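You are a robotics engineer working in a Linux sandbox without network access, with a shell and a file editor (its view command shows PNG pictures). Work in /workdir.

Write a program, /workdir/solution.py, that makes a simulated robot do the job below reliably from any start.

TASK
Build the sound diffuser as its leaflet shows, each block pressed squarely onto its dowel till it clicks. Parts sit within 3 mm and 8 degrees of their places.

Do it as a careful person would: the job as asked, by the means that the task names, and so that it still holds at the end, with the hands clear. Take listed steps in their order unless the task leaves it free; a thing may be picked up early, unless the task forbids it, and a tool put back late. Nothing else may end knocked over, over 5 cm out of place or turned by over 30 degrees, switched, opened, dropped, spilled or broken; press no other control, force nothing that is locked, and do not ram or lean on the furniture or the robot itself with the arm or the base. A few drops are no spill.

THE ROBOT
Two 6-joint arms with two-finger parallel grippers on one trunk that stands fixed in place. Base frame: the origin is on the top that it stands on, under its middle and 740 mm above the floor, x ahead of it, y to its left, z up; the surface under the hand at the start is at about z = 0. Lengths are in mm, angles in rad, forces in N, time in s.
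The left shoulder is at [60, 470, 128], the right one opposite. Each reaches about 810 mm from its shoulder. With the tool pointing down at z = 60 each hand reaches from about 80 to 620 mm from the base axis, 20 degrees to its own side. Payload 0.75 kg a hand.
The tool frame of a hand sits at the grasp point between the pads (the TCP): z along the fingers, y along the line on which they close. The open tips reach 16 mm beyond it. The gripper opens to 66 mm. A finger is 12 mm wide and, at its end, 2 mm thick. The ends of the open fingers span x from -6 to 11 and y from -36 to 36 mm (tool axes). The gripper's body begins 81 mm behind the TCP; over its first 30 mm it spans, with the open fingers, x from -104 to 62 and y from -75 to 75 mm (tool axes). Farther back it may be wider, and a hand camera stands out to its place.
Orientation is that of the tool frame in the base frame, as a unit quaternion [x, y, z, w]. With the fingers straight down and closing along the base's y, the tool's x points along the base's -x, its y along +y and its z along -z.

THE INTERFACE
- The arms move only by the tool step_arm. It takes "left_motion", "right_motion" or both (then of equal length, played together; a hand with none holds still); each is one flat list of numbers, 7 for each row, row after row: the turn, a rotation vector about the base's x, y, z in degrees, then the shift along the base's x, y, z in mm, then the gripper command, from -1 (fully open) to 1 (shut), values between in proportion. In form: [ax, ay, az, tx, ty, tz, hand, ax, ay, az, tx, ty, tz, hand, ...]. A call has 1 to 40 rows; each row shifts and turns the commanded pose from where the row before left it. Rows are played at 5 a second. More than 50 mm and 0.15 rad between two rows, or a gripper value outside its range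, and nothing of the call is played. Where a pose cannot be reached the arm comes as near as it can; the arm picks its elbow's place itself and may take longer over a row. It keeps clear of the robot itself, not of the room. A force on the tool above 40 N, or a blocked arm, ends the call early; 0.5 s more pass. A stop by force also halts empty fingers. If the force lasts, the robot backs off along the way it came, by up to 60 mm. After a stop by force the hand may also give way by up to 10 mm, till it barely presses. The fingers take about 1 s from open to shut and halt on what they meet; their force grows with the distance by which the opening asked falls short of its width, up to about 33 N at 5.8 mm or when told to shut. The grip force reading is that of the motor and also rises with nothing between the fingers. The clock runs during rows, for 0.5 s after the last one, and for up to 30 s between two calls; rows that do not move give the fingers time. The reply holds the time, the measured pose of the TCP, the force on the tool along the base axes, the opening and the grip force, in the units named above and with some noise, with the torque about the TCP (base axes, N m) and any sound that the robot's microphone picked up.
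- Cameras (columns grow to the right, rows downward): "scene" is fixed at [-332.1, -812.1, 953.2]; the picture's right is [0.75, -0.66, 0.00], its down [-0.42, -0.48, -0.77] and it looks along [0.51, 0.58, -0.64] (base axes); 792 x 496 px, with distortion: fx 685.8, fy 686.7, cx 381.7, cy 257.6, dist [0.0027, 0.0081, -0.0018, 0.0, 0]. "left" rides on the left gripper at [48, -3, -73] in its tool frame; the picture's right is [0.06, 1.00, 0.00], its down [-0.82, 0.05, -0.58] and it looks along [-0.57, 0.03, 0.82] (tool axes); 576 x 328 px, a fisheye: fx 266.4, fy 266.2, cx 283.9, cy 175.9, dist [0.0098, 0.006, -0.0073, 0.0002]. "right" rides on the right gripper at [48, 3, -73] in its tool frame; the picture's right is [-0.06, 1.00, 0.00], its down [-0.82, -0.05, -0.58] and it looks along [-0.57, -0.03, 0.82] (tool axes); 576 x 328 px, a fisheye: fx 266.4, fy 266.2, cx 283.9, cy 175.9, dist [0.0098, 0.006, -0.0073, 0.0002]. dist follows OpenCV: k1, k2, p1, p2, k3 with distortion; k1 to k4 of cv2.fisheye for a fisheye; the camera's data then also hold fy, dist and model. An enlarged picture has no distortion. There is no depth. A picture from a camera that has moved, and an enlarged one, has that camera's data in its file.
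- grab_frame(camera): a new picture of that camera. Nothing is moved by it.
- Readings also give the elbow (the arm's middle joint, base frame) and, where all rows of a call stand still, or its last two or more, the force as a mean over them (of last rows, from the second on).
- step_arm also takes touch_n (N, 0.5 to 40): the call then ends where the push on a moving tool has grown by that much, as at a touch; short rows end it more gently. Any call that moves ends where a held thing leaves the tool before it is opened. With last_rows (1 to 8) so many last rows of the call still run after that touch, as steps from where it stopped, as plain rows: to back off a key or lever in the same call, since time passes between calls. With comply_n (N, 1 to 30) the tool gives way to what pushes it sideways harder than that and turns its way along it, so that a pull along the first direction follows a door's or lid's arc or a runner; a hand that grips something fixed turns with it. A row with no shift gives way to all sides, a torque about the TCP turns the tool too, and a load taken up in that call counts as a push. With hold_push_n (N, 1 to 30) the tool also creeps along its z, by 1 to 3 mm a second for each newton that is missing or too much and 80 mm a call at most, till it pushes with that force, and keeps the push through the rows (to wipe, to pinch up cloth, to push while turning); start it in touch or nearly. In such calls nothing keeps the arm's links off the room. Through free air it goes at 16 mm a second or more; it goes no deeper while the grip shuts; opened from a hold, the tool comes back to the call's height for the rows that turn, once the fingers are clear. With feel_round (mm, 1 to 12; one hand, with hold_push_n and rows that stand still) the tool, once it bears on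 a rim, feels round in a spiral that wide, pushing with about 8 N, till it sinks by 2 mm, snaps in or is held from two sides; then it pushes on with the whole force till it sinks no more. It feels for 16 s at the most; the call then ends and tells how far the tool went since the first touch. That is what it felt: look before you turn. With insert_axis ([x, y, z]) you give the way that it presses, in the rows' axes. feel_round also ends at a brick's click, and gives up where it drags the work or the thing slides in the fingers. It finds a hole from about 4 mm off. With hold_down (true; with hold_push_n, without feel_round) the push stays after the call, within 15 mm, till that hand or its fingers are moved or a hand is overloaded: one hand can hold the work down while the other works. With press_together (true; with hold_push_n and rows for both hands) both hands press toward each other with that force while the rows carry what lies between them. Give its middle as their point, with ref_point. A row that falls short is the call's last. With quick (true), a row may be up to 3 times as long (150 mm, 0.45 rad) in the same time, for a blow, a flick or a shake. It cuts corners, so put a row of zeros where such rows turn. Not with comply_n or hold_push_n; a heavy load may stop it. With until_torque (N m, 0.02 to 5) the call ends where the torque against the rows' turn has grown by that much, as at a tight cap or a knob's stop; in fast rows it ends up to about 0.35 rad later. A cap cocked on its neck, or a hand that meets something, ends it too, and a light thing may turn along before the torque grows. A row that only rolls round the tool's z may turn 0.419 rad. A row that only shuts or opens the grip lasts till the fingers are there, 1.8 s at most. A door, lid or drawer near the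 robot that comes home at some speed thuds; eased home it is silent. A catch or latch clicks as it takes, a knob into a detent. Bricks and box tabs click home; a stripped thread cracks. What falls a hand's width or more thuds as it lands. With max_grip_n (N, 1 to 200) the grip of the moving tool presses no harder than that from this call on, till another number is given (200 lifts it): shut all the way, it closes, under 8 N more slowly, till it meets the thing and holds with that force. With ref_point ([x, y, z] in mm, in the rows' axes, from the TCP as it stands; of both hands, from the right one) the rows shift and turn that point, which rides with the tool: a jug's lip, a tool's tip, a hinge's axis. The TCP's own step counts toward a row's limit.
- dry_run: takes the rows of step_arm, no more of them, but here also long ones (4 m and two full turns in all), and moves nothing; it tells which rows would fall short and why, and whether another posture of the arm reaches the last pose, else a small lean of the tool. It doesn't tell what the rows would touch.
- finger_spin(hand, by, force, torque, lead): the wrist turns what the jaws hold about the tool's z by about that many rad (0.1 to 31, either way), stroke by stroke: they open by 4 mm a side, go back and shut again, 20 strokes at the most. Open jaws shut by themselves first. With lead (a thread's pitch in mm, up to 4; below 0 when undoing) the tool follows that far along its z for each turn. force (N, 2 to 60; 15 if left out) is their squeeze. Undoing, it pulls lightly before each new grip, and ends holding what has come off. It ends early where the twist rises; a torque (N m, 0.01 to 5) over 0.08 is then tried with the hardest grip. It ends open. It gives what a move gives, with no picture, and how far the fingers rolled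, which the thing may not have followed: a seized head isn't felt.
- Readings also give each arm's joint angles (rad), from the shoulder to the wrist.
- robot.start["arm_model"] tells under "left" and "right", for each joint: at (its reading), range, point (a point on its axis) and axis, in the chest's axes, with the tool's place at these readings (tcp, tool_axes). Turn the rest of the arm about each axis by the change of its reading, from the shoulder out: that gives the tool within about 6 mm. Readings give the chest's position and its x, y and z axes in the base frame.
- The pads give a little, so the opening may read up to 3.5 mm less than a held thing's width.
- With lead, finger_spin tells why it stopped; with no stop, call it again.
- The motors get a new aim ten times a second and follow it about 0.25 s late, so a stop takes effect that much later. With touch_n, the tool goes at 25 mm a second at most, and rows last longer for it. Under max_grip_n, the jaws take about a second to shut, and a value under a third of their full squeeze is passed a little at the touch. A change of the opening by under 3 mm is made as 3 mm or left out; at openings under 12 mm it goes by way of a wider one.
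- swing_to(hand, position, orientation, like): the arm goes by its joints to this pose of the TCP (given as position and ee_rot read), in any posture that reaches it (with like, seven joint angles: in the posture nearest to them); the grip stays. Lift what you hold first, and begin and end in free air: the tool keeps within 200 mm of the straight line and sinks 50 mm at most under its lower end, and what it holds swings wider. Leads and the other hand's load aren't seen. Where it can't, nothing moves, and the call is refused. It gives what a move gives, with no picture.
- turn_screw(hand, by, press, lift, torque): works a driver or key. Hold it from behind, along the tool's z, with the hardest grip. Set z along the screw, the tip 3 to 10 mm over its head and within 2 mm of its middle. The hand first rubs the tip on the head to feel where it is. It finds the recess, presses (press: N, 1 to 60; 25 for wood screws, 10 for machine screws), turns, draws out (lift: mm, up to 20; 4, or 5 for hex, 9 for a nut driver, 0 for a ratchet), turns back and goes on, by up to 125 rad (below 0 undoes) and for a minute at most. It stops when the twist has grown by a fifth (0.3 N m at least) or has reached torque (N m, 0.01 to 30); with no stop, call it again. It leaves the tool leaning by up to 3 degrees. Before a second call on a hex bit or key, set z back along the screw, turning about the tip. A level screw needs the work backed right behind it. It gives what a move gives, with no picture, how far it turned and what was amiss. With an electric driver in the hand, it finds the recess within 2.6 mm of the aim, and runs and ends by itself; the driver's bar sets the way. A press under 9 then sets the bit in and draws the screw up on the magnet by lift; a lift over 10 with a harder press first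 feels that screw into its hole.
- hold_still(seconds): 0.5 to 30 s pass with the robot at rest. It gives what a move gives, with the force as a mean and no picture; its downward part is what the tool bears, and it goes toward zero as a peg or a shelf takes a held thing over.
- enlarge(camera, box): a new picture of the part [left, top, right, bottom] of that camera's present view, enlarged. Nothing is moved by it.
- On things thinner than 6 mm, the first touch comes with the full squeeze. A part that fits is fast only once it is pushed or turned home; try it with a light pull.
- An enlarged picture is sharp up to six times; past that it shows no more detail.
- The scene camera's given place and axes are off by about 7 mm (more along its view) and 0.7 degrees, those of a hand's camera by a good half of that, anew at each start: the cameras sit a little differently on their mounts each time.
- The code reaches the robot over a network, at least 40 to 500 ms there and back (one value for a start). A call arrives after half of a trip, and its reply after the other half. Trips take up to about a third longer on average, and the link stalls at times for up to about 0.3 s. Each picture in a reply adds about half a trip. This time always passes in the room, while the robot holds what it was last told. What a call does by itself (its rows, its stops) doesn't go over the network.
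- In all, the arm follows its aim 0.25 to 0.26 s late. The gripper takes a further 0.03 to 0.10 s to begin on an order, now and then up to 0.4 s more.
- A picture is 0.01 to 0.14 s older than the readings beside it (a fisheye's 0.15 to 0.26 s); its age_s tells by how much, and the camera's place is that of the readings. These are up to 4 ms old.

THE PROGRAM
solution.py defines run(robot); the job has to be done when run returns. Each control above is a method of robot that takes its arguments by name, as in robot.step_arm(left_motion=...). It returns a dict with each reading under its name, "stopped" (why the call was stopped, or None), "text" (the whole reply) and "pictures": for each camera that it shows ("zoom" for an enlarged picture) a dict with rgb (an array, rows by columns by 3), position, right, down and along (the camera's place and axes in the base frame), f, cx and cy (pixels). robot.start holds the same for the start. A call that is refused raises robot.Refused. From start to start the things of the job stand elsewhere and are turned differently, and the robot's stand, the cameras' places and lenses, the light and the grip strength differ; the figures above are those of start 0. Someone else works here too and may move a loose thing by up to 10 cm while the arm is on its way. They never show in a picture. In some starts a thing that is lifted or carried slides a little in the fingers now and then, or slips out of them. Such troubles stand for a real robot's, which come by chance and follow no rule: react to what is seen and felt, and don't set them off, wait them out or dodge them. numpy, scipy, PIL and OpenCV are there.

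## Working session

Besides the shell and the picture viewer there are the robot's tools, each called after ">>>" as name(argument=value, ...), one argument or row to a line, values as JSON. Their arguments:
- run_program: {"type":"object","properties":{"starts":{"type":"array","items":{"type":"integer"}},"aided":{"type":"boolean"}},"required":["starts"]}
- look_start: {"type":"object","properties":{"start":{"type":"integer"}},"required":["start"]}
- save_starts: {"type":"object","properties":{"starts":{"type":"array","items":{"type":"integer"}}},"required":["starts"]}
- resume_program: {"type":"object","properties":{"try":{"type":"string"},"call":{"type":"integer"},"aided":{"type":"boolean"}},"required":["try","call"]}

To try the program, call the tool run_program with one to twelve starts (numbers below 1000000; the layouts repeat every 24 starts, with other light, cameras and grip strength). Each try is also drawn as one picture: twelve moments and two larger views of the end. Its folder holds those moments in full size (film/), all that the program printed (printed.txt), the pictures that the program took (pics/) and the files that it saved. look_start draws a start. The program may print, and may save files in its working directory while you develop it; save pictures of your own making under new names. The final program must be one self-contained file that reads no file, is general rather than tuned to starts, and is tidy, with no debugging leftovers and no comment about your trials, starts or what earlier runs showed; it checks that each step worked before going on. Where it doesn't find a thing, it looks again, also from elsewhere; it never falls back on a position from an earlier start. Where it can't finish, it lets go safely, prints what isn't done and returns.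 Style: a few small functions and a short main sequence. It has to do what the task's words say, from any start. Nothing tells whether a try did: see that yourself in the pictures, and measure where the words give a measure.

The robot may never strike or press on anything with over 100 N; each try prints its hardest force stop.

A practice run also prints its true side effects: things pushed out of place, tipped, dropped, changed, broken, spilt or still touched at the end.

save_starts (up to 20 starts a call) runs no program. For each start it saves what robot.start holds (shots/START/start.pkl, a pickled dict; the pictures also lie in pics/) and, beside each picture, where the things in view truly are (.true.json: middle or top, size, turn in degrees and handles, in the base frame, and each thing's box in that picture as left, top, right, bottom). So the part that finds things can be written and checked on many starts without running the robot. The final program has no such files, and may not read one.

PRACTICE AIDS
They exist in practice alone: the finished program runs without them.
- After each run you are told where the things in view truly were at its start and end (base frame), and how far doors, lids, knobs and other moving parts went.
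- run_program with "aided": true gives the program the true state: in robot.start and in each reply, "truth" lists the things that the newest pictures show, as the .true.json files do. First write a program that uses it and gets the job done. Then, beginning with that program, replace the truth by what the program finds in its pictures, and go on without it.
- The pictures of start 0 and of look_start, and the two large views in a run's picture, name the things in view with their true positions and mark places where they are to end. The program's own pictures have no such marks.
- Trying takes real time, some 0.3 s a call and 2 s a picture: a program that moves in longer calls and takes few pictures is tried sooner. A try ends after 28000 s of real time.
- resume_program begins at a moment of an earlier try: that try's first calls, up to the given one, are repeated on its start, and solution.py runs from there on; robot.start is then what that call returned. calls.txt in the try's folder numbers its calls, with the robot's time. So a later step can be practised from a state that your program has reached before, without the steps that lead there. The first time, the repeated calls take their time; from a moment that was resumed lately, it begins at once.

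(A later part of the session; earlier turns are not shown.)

>>> resume_program(
  try="015_start16",
  call=224,
  aided=true,
)

```text
start 16: the program ran to its end; ended at 743 s after 146 calls; force stops 0; side effects: none; picture: runs/016_start16/film.png
truly, at the start (base frame, mm): diffuser panel middle [391.0, 21.0, 25.0], turned 89.0 degrees; red diffuser block middle [416.0, 293.0, 31.0], turned -180.0 degrees; yellow diffuser block middle [488.0, -339.0, 34.0], turned -2.0 degrees; black diffuser block middle [486.0, 285.0, 64.0], turned -2.0 degrees; white diffuser block middle [205.0, 309.0, 24.0], turned -18.0 degrees; teal diffuser block middle [399.0, -289.0, 31.0], turned 133.0 degrees; white diffuser block middle [360.0, 412.0, 24.0], turned 13.0 degrees; black diffuser block middle [444.0, -178.0, 31.0], turned -142.0 degrees; teal diffuser block middle [284.0, 380.0, 31.0], turned -19.0 degrees; red diffuser block middle [470.0, -274.0, 54.0], turned -96.0 degrees; yellow diffuser block middle [390.0, -391.0, 34.0], turned 13.0 degrees; teal diffuser block middle [309.0, -357.0, 31.0], turned 127.0 degrees; white diffuser block middle [210.0, 204.0, 24.0], turned -138.0 degrees; yellow diffuser block middle [315.0, -227.0, 34.0], turned -13.0 degrees; black diffuser block middle [453.0, 215.0, 64.0], turned -79.0 degrees; red diffuser block middle [380.0, 205.0, 31.0], turned 35.0 degrees
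truly, at the end (base frame, mm): diffuser panel middle [391.0, 21.0, 25.0], turned 89.0 degrees; red diffuser block middle [416.0, 293.0, 31.0], turned 180.0 degrees; yellow diffuser block middle [384.0, 113.0, 52.0], turned 179.0 degrees; black diffuser block middle [486.0, 284.0, 64.0], turned -2.0 degrees; white diffuser block middle [338.0, 68.0, 42.0], turned 89.0 degrees; teal diffuser block middle [399.0, -289.0, 31.0], turned 132.0 degrees; white diffuser block middle [428.0, -26.0, 42.0], turned -91.0 degrees; black diffuser block middle [444.0, -178.0, 31.0], turned -141.0 degrees; teal diffuser block middle [285.0, 380.0, 31.0], turned -18.0 degrees; red diffuser block middle [470.0, -274.0, 54.0], turned -96.0 degrees; yellow diffuser block middle [429.0, 20.0, 52.0], turned 0.0 degrees; teal diffuser block middle [309.0, -357.0, 31.0], turned 125.0 degrees; white diffuser block middle [381.0, -71.0, 42.0], turned -91.0 degrees; yellow diffuser block middle [336.0, -24.0, 52.0], turned 179.0 degrees; black diffuser block middle [453.0, 215.0, 64.0], turned -79.0 degrees; red diffuser block middle [380.0, 205.0, 31.0], turned 43.0 degrees
```

```bash
cd /workdir; ls; wc -l src/*.py; cat build.sh; cat solution.py
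```

```text
__pycache__
build.sh
cal1.py
cal2.py
cal3.py
cal4.py
cal5.py
dev.py
draw.py
ed.py
exp.py
geo.py
k1.py
k2.py
k3.py
k4.py
kin.py
lay.py
layouts.pkl
p1.py
p10.py
p11.py
p12.py
p13.py
p14.py
p15.py
p16.py
p17.py
p18.py
p2.py
p3.py
p4.py
p5.py
p6.py
p7.py
p8.py
p9.py
pics
plot.py
resume.txt
runs
shots
show.py
sol.py
solution.py
src
st.py
start0
t1.py
t2.py
t3.py
tab.py
true_views.pkl
v1.py
v2.py
v3.py
  120 src/a_geo.py
  156 src/b_arm.py
  165 src/c_view.py
  109 src/d_panel.py
  164 src/e_blocks.py
  148 src/f_world.py
  178 src/g_survey.py
  152 src/h_plan.py
  206 src/i_work.py
 1398 total
#!/bin/bash
cat src/[a-z]_*.py > sol.py
import sys; sys.path.insert(0,'/workdir')
import sol,dev,traceback,cv2; from sol import Trouble
cv2.setNumThreads(1)
def run(robot):
    robot,sc=dev.begin(robot); say=dev.trace(robot,sc); S=[]
    try:
        if sc.panel is None:
            for arm in sc.arms: sol.learn_arm(sc,arm,S)
            del S; sol.survey(sc)
        bad=0
        for d in sol.order(sc)[:6]:
            sc.setbacks=0
            while d not in sc.done:
                try: sol.transfer(sc,d)
                except Trouble as t:
                    say('TROUBLE',t); return
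        say('DONE')
    except Exception: say(traceback.format_exc())
```

```bash
cd /workdir; cat src/a_geo.py src/b_arm.py
```

```text
"""Builds the sound diffuser: fifteen blocks pressed onto the dowels of a panel."""
import itertools
from dataclasses import dataclass
from functools import cached_property

import cv2
import numpy as np
from scipy.ndimage import gaussian_filter1d, maximum_filter
from scipy.optimize import least_squares
from scipy.sparse.csgraph import dijkstra
from scipy.spatial.transform import Rotation

# The leaflet: its view from above, with the FRONT label below the last row, and its steps.
PLAN = ["red yellow black white teal", "white black teal red yellow", "teal white yellow black red"]
LENGTH = {"white": 30.0, "yellow": 50.0, "teal": 70.0, "red": 90.0, "black": 110.0}
SIDE, PITCH = 44.0, 46.0

# The panel's frame lies on the tip of its middle dowel, with y toward the back.
DOWELS = np.array([[(i - 2) * PITCH, (1 - j) * PITCH, 0.0] for j in range(3) for i in range(5)])
COLOURS = " ".join(PLAN).split()
DOWEL_HEIGHT, MAT = 13.5, 9.0
X, Y, Z = np.eye(3)
DEG = np.pi / 180


class Trouble(Exception):
    """A step did not work."""


# ---------------------------------------------------------------- geometry

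def rot(vector):
    return Rotation.from_rotvec(np.array(vector, float)).as_matrix()


def rotvec(matrix):
    return Rotation.from_matrix(matrix).as_rotvec()


def frame(turn=np.eye(3), place=(0, 0, 0)):
    turn, place = np.asarray(turn, float), np.asarray(place, float)
    pose = np.zeros(np.broadcast_shapes(turn.shape[:-2], place.shape[:-1]) + (4, 4))
    pose[..., :3, :3], pose[..., :3, 3], pose[..., 3, 3] = turn, place, 1
    return pose


def shift(by):
    return frame(place=by)


def apply(pose, points):
    return np.asarray(points, float) @ pose[:3, :3].T + pose[:3, 3]


def nudge(pose, step):
    """The pose turned about its own origin by step[:3] and shifted by step[3:]."""
    return frame(rot(step[:3]) @ pose[:3, :3], pose[:3, 3] + step[3:])


def between(a, b):
    """The step with which nudge takes pose a to pose b."""
    return np.r_[rotvec(b[:3, :3] @ a[:3, :3].T), b[:3, 3] - a[:3, 3]]


def angle_about(axis, u, v):
    return np.arctan2(np.cross(u, v) @ axis, np.sum(u * v, -1) - (u @ axis) * (v @ axis))


inv, norm = np.linalg.inv, np.linalg.norm


def box(low, high):
    """A box is the map of the cube [-1, 1]^3 onto it, so that poses apply to it by @."""
    low, high = np.array(low, float), np.array(high, float)
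    return frame(np.diag(np.abs(high - low) / 2), (low + high) / 2)


def gaps(first, second):
    """The distance (negative: overlap) along the best parting axis, for each pair of boxes."""
    a, b = first[..., :, None, :3, :], second[:, :3, :]
    ua, ub = (np.swapaxes(m[..., :3] / norm(m[..., :3], axis=-2, keepdims=True), -1, -2) for m in (a, b))
    ua, ub = np.broadcast_arrays(ua, ub)
    crossed = np.cross(ua[..., :, None, :], ub[..., None, :, :]).reshape(ua.shape[:-2] + (9, 3))
    axes = np.concatenate([ua, ub, crossed], -2)
    size = norm(axes, axis=-1)
    gap = (np.abs(axes @ (a[..., 3:] - b[..., 3:]))[..., 0]
           - np.abs(axes @ a[..., :3]).sum(-1) - np.abs(axes @ b[..., :3]).sum(-1))
    return np.where(size > 1e-3, gap / np.maximum(size, 1e-3), -np.inf).max(-1)


def hidden(eye, points, boxes):
    """Which of the points lie in or behind one of the boxes, seen from the eye."""
    result = np.zeros(len(points), bool)
    for back in inv(np.reshape(boxes, (-1, 4, 4))):
        start = apply(back, eye)
        ray = apply(back, points) - start + 1e-12
        low, high = (-1 - start) / ray, (1 - start) / ray
        enter, leave = np.minimum(low, high).max(1), np.maximum(low, high).min(1)
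        result |= (enter < leave) & (enter < 1) & (leave > 0)
    return result


# Slices of a finger: z from, z to, x from, x to, thickness.
FINGER = [(16.5, 11, -5, 10, 4), (11, 5, -7, 11, 6), (5, -5, -11, 14, 10), (-5, -20, -17, 17, 14),
          (-20, -38, -25, 22, 18), (-38, -72, -30, 28, 20)]
HAND = [box((-22, -77, -101), (28, 77, -70)), box((20, -11, -96), (63, 11, -76)),
        box((-118, -27, -138), (-66, 27, -83)), box((-70, -20, -132), (-20, 20, -100)),
        box((-36, -26, -138), (25, 26, -80)), box((-36, -36, -228), (36, 36, -130))]


def gripper(opening):
    """The boxes of a hand in its tool frame, the fingers first."""
    return np.array([box((x0, s * opening / 2, z0), (x1, s * (opening / 2 + thick), z1))
                     for z0, z1, x0, x1, thick in FINGER for s in (-1, 1)] + HAND)


def upright(yaw, pitch=0.0, roll=0.0):
    """The tool pointing down, turned about the vertical, then about its own y and x."""
    return rot(Z * yaw) @ np.diag([-1.0, 1, -1]) @ rot(Y * pitch) @ rot(X * roll)


# ---------------------------------------------------------------- arms

JOINTS = [0, 1, 3, 4, 5, 6]
PLAY = np.array([4.8, 10.5, 3.5, 1.3, 2.5, 2.5]) * 1e-3     # half the dead band of each joint, rad
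SAG = np.array([0, 0.055, 0.01, 0.17, 0.17, 0]) * 1e-3      # rad for each mm of the hand's lever
STIFFNESS = np.array([60, 265, 227, 12, 40, 12]) * 1e3      # N mm for each rad
STILL = [0.0] * 6


class Arm:
    """One arm. Poses and joint angles are true ones; `error` tells how the readings differ."""

    def __init__(self, robot, side):
        self.robot, self.side = robot, side
        self.sign = 1 if side == "left" else -1
        model, chest = robot.start["arm_model"][side], np.array(robot.start["chest position"], float)
        self.at, self.range = np.array(model["at"])[JOINTS], np.array(model["range"])[JOINTS]
        self.point, axis = np.array(model["point"])[JOINTS] + chest, np.array(model["axis"])[JOINTS]
        self.axis = axis / norm(axis, axis=1, keepdims=True)
        self.tool = frame(rot(rotvec(np.array(model["tool_axes"]).T)), np.array(model["tcp"]) + chest)
        self.error = np.zeros(18)       # joint offsets, then steps of the arm's foot and of its camera
        self.lag = np.zeros(6)          # where each joint stands in its dead band, -1 to 1
        self.strain = np.zeros(6)       # how far each joint is commanded beyond its place, to press
        self.grip = -1.0
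        self.held = self.grasp = None   # the block in the fingers and its pose in the tool's frame
        self.clicked = False
        self.read(robot.start)
        self.mount = inv(self.nominal(self.motors)) @ camera_pose(robot.start["pictures"][side])

    def links(self, q):
        """For rows of joint angles, the motion of each link from the model's posture."""
        q = np.atleast_2d(q)
        turns = rot((self.axis * (q - self.at)[..., None]).reshape(-1, 3)).reshape(len(q), 6, 3, 3)
        steps = frame(turns, self.point - np.einsum("njab,jb->nja", turns, self.point))
        return np.stack(list(itertools.accumulate(steps.swapaxes(0, 1), np.matmul)), 1)

    def nominal(self, q):
        return (self.links(q)[:, 5] @ self.tool).reshape(np.shape(q)[:-1] + (4, 4))

    @property
    def foot(self):
        return nudge(shift(self.point[0]), self.error[6:12]) @ shift(-self.point[0])

    def forward(self, q):
        return self.foot @ self.nominal(q)

    def jacobian(self, q, tool_point=(0, 0, 0)):
        links = self.links(q)[0]
        axes = np.einsum("jab,jb->ja", links[:, :3, :3], self.axis)
        points = np.einsum("jab,jb->ja", links[:, :3, :3], self.point) + links[:, :3, 3]
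        return np.c_[axes, np.cross(axes, apply(links[5] @ self.tool, tool_point) - points)].T

    def solve(self, poses):
        """The joint angles for tool poses, and by how much they keep off limits and singularities."""
        motion = inv(self.foot) @ np.reshape(poses, (-1, 4, 4)) @ inv(self.tool)
        a, (shoulder, elbow, wrist) = self.axis, self.point[[1, 2, 4]]
        aim = motion[:, :3, :3] @ wrist + motion[:, :3, 3] - shoulder
        upper, fore = elbow - shoulder, wrist - elbow
        bend = np.arccos(np.clip((np.sum(aim ** 2, 1) - upper @ upper - fore @ fore)
                                 / (2 * norm(upper) * norm(fore)), -1, 1))
        d = np.zeros((len(aim), 6))
        about = lambda j: rot(a[j] * d[:, j:j + 1])
        d[:, 0] = angle_about(a[0], wrist - shoulder, aim)
        d[:, 2] = bend - angle_about(a[2], upper, fore)
        d[:, 1] = angle_about(a[1], upper + about(2) @ fore, np.einsum("nab,na->nb", about(0), aim))
        rest = (about(0) @ about(1) @ about(2)).swapaxes(1, 2) @ motion[:, :3, :3]
        flex = np.arccos(np.clip(rest @ a[5] @ a[3], -1, 1))
        d[:, 4] = flex - np.arccos(a[3] @ a[5])
        d[:, 3] = angle_about(a[3], about(4) @ a[5], rest @ a[5])
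        d[:, 5] = angle_about(a[5], a[4], (about(3) @ about(4)).swapaxes(1, 2) @ rest @ a[4])
        q = (self.at + d + np.pi) % (2 * np.pi) - np.pi
        spare = np.c_[q - self.range[:, 0] - 0.1, self.range[:, 1] - q - 0.1, bend - 0.25, flex - 0.3,
                      2.0 - np.abs(q[:, 3])].min(1)
        return (q, spare) if np.ndim(poses) > 2 else (q[0], spare[0])

    def read(self, reply):
        """Takes the joint angles from a reply, sharpened by its finer reading of the tool's place."""
        side = self.side
        q = np.array(reply[side + "_joint angles"])[JOINTS]
        told = frame(Rotation.from_quat(reply[side + "_ee_rot"]).as_matrix(), reply[side + "_position"])
        weight = np.repeat([1, 0.006], 3)
        self.motors = q + np.linalg.lstsq(np.r_[self.jacobian(q) * weight[:, None], np.eye(6)],
                                          np.r_[between(self.nominal(q), told) * weight, np.zeros(6)], rcond=None)[0]
        self.opening = reply[side + "_finger_gap"]
        self.clicked |= any(word in str(reply.get("heard")) for word in ("snap", "click"))
        self.reply = reply

    @property
    def q(self):
        return self.motors + self.error[:6]

    @property
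    def pose(self):
        return self.forward(self.q)

    def aim(self, q, lag):
        """The pose to command so that the arm, with its sag and friction, comes to rest at q."""
        lever = -self.jacobian(q, (0, 0, -130))[5]
        return self.nominal(q - self.error[:6] - SAG * lever + PLAY * lag + self.strain)

    def follow(self, path):
        """Plays one row for each posture of the path, then one that stands still."""
        rows, q, last = [], self.q, self.aim(self.q, self.lag)
        for step in path:
            self.lag = np.where(np.abs(step - q) > 4e-4, np.sign(step - q), self.lag)
            q, pose = step, self.aim(step, self.lag)
            row, last = between(last, pose), pose
            parts = int(max(norm(row[:3]) / 0.148, norm(row[3:]) / 49)) + 1
            rows += [[*row[:3] / DEG / parts, *row[3:] / parts]] * parts
        self.play(rows + [STILL])

    def press(self, force, point, count=3):
        """Changes the force with which a point of the tool bears on what it touches."""
        strain = self.jacobian(self.q, point)[3:].T @ force / STIFFNESS
        poses = []
        for self.strain in np.linspace(self.strain, strain, count + 1):
            poses.append(self.aim(self.q, self.lag))
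        self.play([between(a, b) / np.repeat([DEG, 1], 3) for a, b in zip(poses, poses[1:])] + [STILL] * 2)

    def play(self, rows):
        for first in range(0, len(rows), 40):
            motion = [float(v) for row in rows[first:first + 40] for v in (*row, self.grip)]
            self.read(self.robot.step_arm(**{self.side + "_motion": motion}))
            if self.reply["stopped"]:
                self.strain = np.zeros(6)
                raise Trouble("the %s arm %s" % (self.side, self.reply["stopped"]))

    def swing_path(self, start, end, pace=40.0):
        """Postures along the straight way in joint space, easing in and out."""
        poses = self.forward(np.linspace(start, end, 13))
        steps = np.array([between(a, b) for a, b in zip(poses, poses[1:])])
        count = int(12 * 1.2 * max(norm(steps[:, 3:], axis=1).max() / pace, norm(steps[:, :3], axis=1).max() / 0.14)) + 1
        t = np.arange(1, count + 1)[:, None] / count
        return start + (end - start) * (t - 0.06 * np.sin(2 * np.pi * t))

    def line(self, end, pace=12.0):
        """Takes the tool straight to the pose."""
        step = between(self.pose, end)
        count = int(max(norm(step[3:]) / pace, norm(step[:3]) / 0.08)) + 1
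        q, spare = self.solve(np.array([nudge(self.pose, step * i / count) for i in range(1, count + 1)]))
        if spare.min() < -0.09:
            raise Trouble("the %s arm cannot reach that far" % self.side)
        self.follow(q)

    def creep(self, pose, point):
        """A small step to the pose. The big joints do not turn back for a trifle; the wrist makes up for it."""
        move = self.solve(pose)[0] - self.q
        stay = (move * self.lag < 0) & (np.abs(move) < 3e-3) & (np.arange(6) < 3)
        jacobian = self.jacobian(self.q, point) * np.repeat([80, 1], 3)[:, None]
        move[~stay] = np.linalg.lstsq(jacobian[:, ~stay], jacobian @ move, rcond=None)[0]
        self.follow([self.q + move * ~stay])

    def fingers(self, opening):
        self.grip = float(np.clip(1 - opening / 33, -1, 1))
        self.play([STILL] * 3)
```

```bash
cd /workdir; cat src/c_view.py src/d_panel.py
```

```text
# ---------------------------------------------------------------- pictures

def camera_pose(picture):
    return frame(rot(rotvec(np.array([picture["right"], picture["down"], picture["along"]]).T)), picture["position"])


class View:
    """An enlarged, and so undistorted, picture with the true pose of its camera."""

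    def __init__(self, picture, arm):
        self.arm, self.f, self.centre = arm, picture["f"], np.array([picture["cx"], picture["cy"]])
        self.rgb = cv2.GaussianBlur(np.asarray(picture["rgb"], np.float32), (0, 0), 0.7)
        self.size = np.array(self.rgb.shape[1::-1])
        self.level = cv2.GaussianBlur(cv2.resize(self.rgb, None, None, 0.25, 0.25, cv2.INTER_AREA), (0, 0), 1.5) + 12
        self.motors, self.opening = arm.motors, arm.opening
        self.mount = inv(arm.nominal(arm.motors)) @ camera_pose(picture)
        self.update()

    def update(self):
        """Applies the arm's present calibration."""
        self.tool = self.arm.forward(self.motors + self.arm.error[:6])
        self.pose = self.tool @ nudge(self.mount, self.arm.error[12:])
        self.hand = self.tool @ gripper(self.opening)[:2 * len(FINGER) + 1]
        self.hand[:, :3, :3] *= 1 + 1.5 / norm(self.hand[:, :3, :3], axis=1, keepdims=True)

    @cached_property
    def free(self):
        """1 for the pixels that the hand does not cover."""
        rays = plane((0, 0), self.size, self.f, 4.0) - (*self.centre - 1.5, 0)
        covered = hidden(self.eye, apply(self.pose, rays.reshape(-1, 3) * 5), self.hand).reshape(rays.shape[:2])
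        return cv2.erode(np.float32(~covered), np.ones((3, 3)), borderValue=0)

    @property
    def eye(self):
        return self.pose[:3, 3]

    def pixels(self, points, pose=None):
        local = apply(inv(self.pose if pose is None else pose), points)
        return self.f * local[..., :2] / np.maximum(local[..., 2:], 1) + self.centre

    def sees(self, points, boxes=(), margin=3):
        pixels = self.pixels(points)
        inside = np.all((pixels > margin) & (pixels < self.size - 1 - margin), -1)
        inside[inside] = ~hidden(self.eye, points[inside], [*self.hand, *boxes])
        return inside

    def sample(self, image, pixels):
        flat = np.float32((pixels + 0.5) * len(image) / self.size[1] - 0.5).reshape(-1, pixels.shape[-2], 2)
        values = cv2.remap(image, flat, None, cv2.INTER_LINEAR, borderMode=cv2.BORDER_REPLICATE)
        return values.reshape(pixels.shape[:-1] + image.shape[2:])

    def colours(self, points):
        """The logarithms of red, green and blue where the points show."""
        return np.log(self.sample(self.rgb, self.pixels(points)) + 12)


def look(arm, points=None, pad=12):
    """An enlarged picture by the hand's camera of the part of its view in which the points lie."""
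    lens = arm.robot.start["pictures"][arm.side]
    size = np.array(lens["rgb"].shape[1::-1])
    low, high = size * (0.22, 0), size * (0.78, 0.62)
    if points is not None:
        local = apply(inv(arm.pose @ arm.mount), np.reshape(points, (-1, 3)))
        across = norm(local[:, :2], axis=1, keepdims=True) + 1e-9
        pixels = lens["f"] * local[:, :2] / across * np.arctan2(across, local[:, 2:]) + (lens["cx"], lens["cy"])
        low = np.clip(pixels.min(0) - pad, size * (0.12, 0), size * (0.88, 1) - 50)
        high = np.clip(pixels.max(0) + pad, low + 50, size * (0.88, 1))
    reply = arm.robot.enlarge(camera=arm.side, box=[int(v) for v in (*low, *high)])
    return View(reply["pictures"]["zoom"], arm)


CORNERS = np.array(list(itertools.product((-1.0, 1.0), repeat=3)))


def outline(view, shape, others=(), step=3.0):
    """Points on the edges of a box that the view shows, and the direction of the edge at each."""
    eye, points, along = apply(inv(shape), view.eye), [], []
    for k in range(3):
        i, j = (k + 1) % 3, (k + 2) % 3
        length = norm(shape[:3, k])
        for si, sj in itertools.product((-1, 1), repeat=2):
            if eye[i] * si > 1.05 or eye[j] * sj > 1.05:
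                edge = np.zeros((max(int(2 * length / step), 2), 3))
                edge[:, k] = np.linspace(-1, 1, len(edge)) * max(1 - 3 / length, 0.3)
                edge[:, i], edge[:, j] = si, sj
                points.append(apply(shape, edge))
                along.append(np.tile(shape[:3, k] / length, (len(edge), 1)))
    points, along = np.concatenate(points), np.concatenate(along)
    toward = view.eye - points
    seen = view.sees(points + 1.5 * toward / norm(toward, axis=1, keepdims=True), others)
    return points[seen], along[seen]


class Edges:
    """How strong an edge the pictures show at each offset across points of a model's edges.

    Steps of the model are given in the axes of the frame `pivot`, and turn about its origin."""

    def __init__(self, sightings, pivot, reach):
        self.offsets = np.arange(-reach, reach + 0.01, 0.25)        # mm at the point's distance
        strength, slopes = [np.zeros((0, len(self.offsets)))], [np.zeros((0, 6))]
        for view, points, along in sightings:
            if len(points):
                ray = points - view.eye
                normal = np.cross(along, ray)
                normal /= norm(normal, axis=1, keepdims=True) + 1e-9
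                strength.append(self.profiles(view, points, along, normal))
                slopes.append(np.c_[np.cross(points - pivot[:3, 3], normal) @ pivot[:3, :3], normal @ pivot[:3, :3]])
        self.strength, self.slopes = np.concatenate(strength), np.concatenate(slopes)

    def profiles(self, view, points, along, normal):
        places = points[:, None] + normal[:, None] * self.offsets[:, None]
        pixels = view.pixels(places)
        across = view.pixels(points + normal * 0.5) - view.pixels(points - normal * 0.5)
        across = across[:, None] / (norm(across, axis=1)[:, None, None] + 1e-9)
        lengthwise = (view.pixels(points + along * 0.5) - view.pixels(points - along * 0.5))[:, None]
        change = sum(side * view.sample(view.rgb, pixels + side * across + t * lengthwise)
                     for side in (-1, 1) for t in (-1.2, 0, 1.2)) / 3 / view.sample(view.level, pixels)
        grey = change.mean(-1, keepdims=True)
        size = np.sqrt(grey[..., 0] ** 2 + 2 * np.mean((change - grey) ** 2, -1))
        return size / (size + 0.12)

    def score(self, steps):
        """For each step, how strong the edges are on which it puts the points."""
        every, total = len(self.slopes) // 400 + 1, np.zeros(len(steps))
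        steps = np.asfortranarray(steps * 4, np.float32)
        for strength, slope in zip(gaussian_filter1d(self.strength[::every], 2, mode="nearest"), self.slopes[::every]):
            total += strength.take((steps @ np.float32(slope) + len(strength) / 2).astype(int), mode="clip")
        return total

    def refine(self, step, spread, start=np.zeros(6)):
        """Weighted least squares on the nearest strong edges; `spread` is the prior about `start`."""
        for width in (1.2, 0.8, 0.8, 0.6, 0.6, 0.6):
            near = np.exp(-0.5 * ((self.offsets - (self.slopes @ step)[:, None]) / width) ** 2)
            pull = self.strength ** 4 * near
            peak = pull.argmax(1)
            close = self.strength ** 4 * np.exp(-0.5 * ((self.offsets - self.offsets[peak, None]) / 0.7) ** 2)
            found = close @ self.offsets / (close.sum(1) + 1e-12)
            weight = np.minimum(self.strength[np.arange(len(peak)), peak] / 0.4, 1) ** 2
            weight = weight / (1 + ((found - self.slopes @ step) / (0.6 * width)) ** 2) ** 2
            normal = self.slopes.T @ (self.slopes * weight[:, None]) + np.diag(1 / spread ** 2)
            step = np.linalg.solve(normal, self.slopes.T @ (weight * found) + start / spread ** 2)
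        return step, weight


def steps_over(**ranges):
    """All combinations of the given turns (rx, ry, rz) and shifts (x, y, z), as steps for nudge."""
    return np.array(list(itertools.product(*(ranges.get(name, [0.0]) for name in ("rx", "ry", "rz", "x", "y", "z")))))


def fit_edges(sight, pose, axes, search, spread, reach):
    """Moves a model onto the edges in the pictures. `sight(pose)` lists (view, points, directions).

    Returns the pose and the share of the model's edge points that lie on an edge."""
    for first in (True, False):
        pivot = frame(axes, pose[:3, 3])
        edges = Edges(sight(pose), pivot, reach if first else 2.5)
        if len(edges.slopes) < 12:
            return pose, 0.0
        step = search[edges.score(search).argmax()] if first else np.zeros(6)
        step, weight = edges.refine(step, np.array(spread), step if first else np.zeros(6))
        pose = pivot @ nudge(np.eye(4), step) @ inv(pivot) @ pose
    return pose, float(weight.mean())


# ---------------------------------------------------------------- the panel

BOARD = box((-135, -103, -30), (135, 87, -DOWEL_HEIGHT))
LABEL = np.array([[x, y, -DOWEL_HEIGHT] for x in range(-36, 37, 6) for y in (-95, -85)], float)
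CIRCLE = np.array([[np.cos(a), np.sin(a), 0] for a in np.arange(32) * np.pi / 16])


def plane(low, high, height, step):
    """Level points in rows (y) and columns (x)."""
    x, y = np.meshgrid(np.arange(low[0], high[0], step), np.arange(low[1], high[1], step))
    return np.stack([x, y, np.full(x.shape, height)], -1).astype(float)


def bright_spots(view, around, reach):
    """The places of small light things on brown ground, taken to lie as high as the dowel tips."""
    points = plane(around - reach, around + reach, MAT + 31, 1.0)
    image = view.colours(points)
    ground = cv2.GaussianBlur(cv2.morphologyEx(image, cv2.MORPH_OPEN, np.ones((15, 15))), (0, 0), 4)
    spots = cv2.GaussianBlur(np.clip(image - ground, 0, 0.5)[..., 1], (0, 0), 2)
    found = points[(spots == maximum_filter(spots, 15)) & (spots > 0.12) & (ground[..., 0] - ground[..., 1] > 0.08)]
    return found[view.sees(found)]


def fit_points(view, pose, points, pixels, scale):
    def residuals(step):
        return (view.pixels(apply(nudge(pose, step), points)) - pixels).ravel()
    fit = least_squares(residuals, np.zeros(6), x_scale=[0.01] * 3 + [1] * 3, loss="soft_l1", f_scale=scale)
    return nudge(pose, fit.x), norm(fit.fun.reshape(-1, 2), axis=1)


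def dowel_pixels(view, panel):
    """The pixel of each dowel's tip, sought near where it should be, and whether it is clearly there."""
    near = plane((-2.4, -2.4), (2.5, 2.5), 0.0, 0.15).reshape(-1, 3)
    pixels, clear = [], []
    for dowel in DOWELS:
        inner, outer = (view.colours(apply(panel, dowel + near[:, None] + CIRCLE * r - 1.5 * Z))[..., 1] for r in (3.4, 4.6))
        contrast = np.clip(inner - outer, -0.1, 0.5).mean(1)
        weight = np.clip(contrast - contrast.max() + 0.02, 0, None)
        pixels.append(view.pixels(apply(panel, dowel + weight @ near / weight.sum())))
        clear.append(contrast.max() > 0.12)
    return np.array(pixels), np.array(clear) & view.sees(apply(panel, DOWELS))


def find_dowels(view, around, reach):
    """The bare panel's pose (but for a half turn), its dowels' pixels, and which of them show."""
    spots = bright_spots(view, np.array(around[:2]), reach)
    guesses = [frame(rot(Z * np.arctan2(b[1] - a[1], b[0] - a[0]) + Z * turn), a) @ shift(-dowel)
               for a, b in itertools.combinations(spots, 2) if abs(norm(a - b) - PITCH) < 8
               for turn in (0, np.pi / 2) for dowel in DOWELS[6:9]]

    def nearest(pose):
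        distance = norm(apply(pose, DOWELS)[:, None] - spots, axis=2)
        return distance.argmin(1), distance.min(1)

    for panel in sorted(guesses, key=lambda pose: np.minimum(nearest(pose)[1], 15).sum())[:6]:
        index, distance = nearest(panel)
        matched = distance < 15
        if matched.sum() < 13:
            continue
        panel, _ = fit_points(view, panel, DOWELS[matched], view.pixels(spots[index[matched]]), 1.0)
        for _ in range(2):
            pixels, clear = dowel_pixels(view, panel)
            if clear.sum() >= 13:
                panel, off = fit_points(view, panel, DOWELS[clear], pixels[clear], 0.3)
                clear[clear] = off < 1.0
        if clear.sum() >= 13 and panel[2, 2] > 0.97:
            return panel, pixels, clear
    return None


def label_lead(view, panel):
    """How much more the strip for the FRONT label stands out than the same strip at the back."""
    def contrast(turn):
        points = apply(panel @ frame(rot(Z * turn)), np.r_[LABEL, LABEL + 85 * X, LABEL - 85 * X, LABEL + 20 * Y])
        green = np.where(view.sees(points), view.colours(points)[:, 1], np.nan)
        strip, wood = np.split(green, [len(LABEL)])
        if min(np.isfinite(strip).sum(), np.isfinite(wood).sum()) < 8:
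            return 0.0
        return np.nanmedian(strip) - np.nanmedian(wood)
    return contrast(0) - contrast(np.pi)


def calibrate(arms, panel, sightings):
    """Fits the arms' errors and the panel's pose to the dowels' pixels in all views so far."""
    spread = np.r_[0.02, 0.01, 0.01, 0.05, 0.03, 0.035, 0.007, 0.007, 1e-4, 5, 3, 1, [0.004] * 3, [4.0] * 3]
    level = frame(rot(Z * np.arctan2(panel[1, 0], panel[0, 0])), (*panel[:2, 3], MAT + 31))
    scale = np.r_[0.01, 0.01, 0.3, 50, 50, 1.5, spread, spread]

    def residuals(x):
        values, result = x * scale, [x]
        points = apply(nudge(level, values[:6]), DOWELS)
        for arm, error in zip(arms, values[6:].reshape(2, -1)):
            mine = [s for s in sightings if s[0].arm is arm]
            if mine:
                arm.error = error
                tools = arm.forward(np.array([s[0].motors for s in mine]) + error[:6])
                for tool, (view, pixels, clear) in zip(tools, mine):
                    off = (view.pixels(points, tool @ nudge(view.mount, error[12:])) - pixels)[clear] / view.f
                    result += [off.mean(0) / 0.001, (off - off.mean(0)).ravel() / 0.0008]
        return np.concatenate(result)

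    start = np.r_[np.zeros(6), arms[0].error, arms[1].error] / scale
    fit = least_squares(residuals, start, method="lm")
    values = fit.x * scale
    for arm, error in zip(arms, values[6:].reshape(2, -1)):
        arm.error = error
    return nudge(level, values[:6]), float(np.sqrt(np.mean(fit.fun ** 2)))
```

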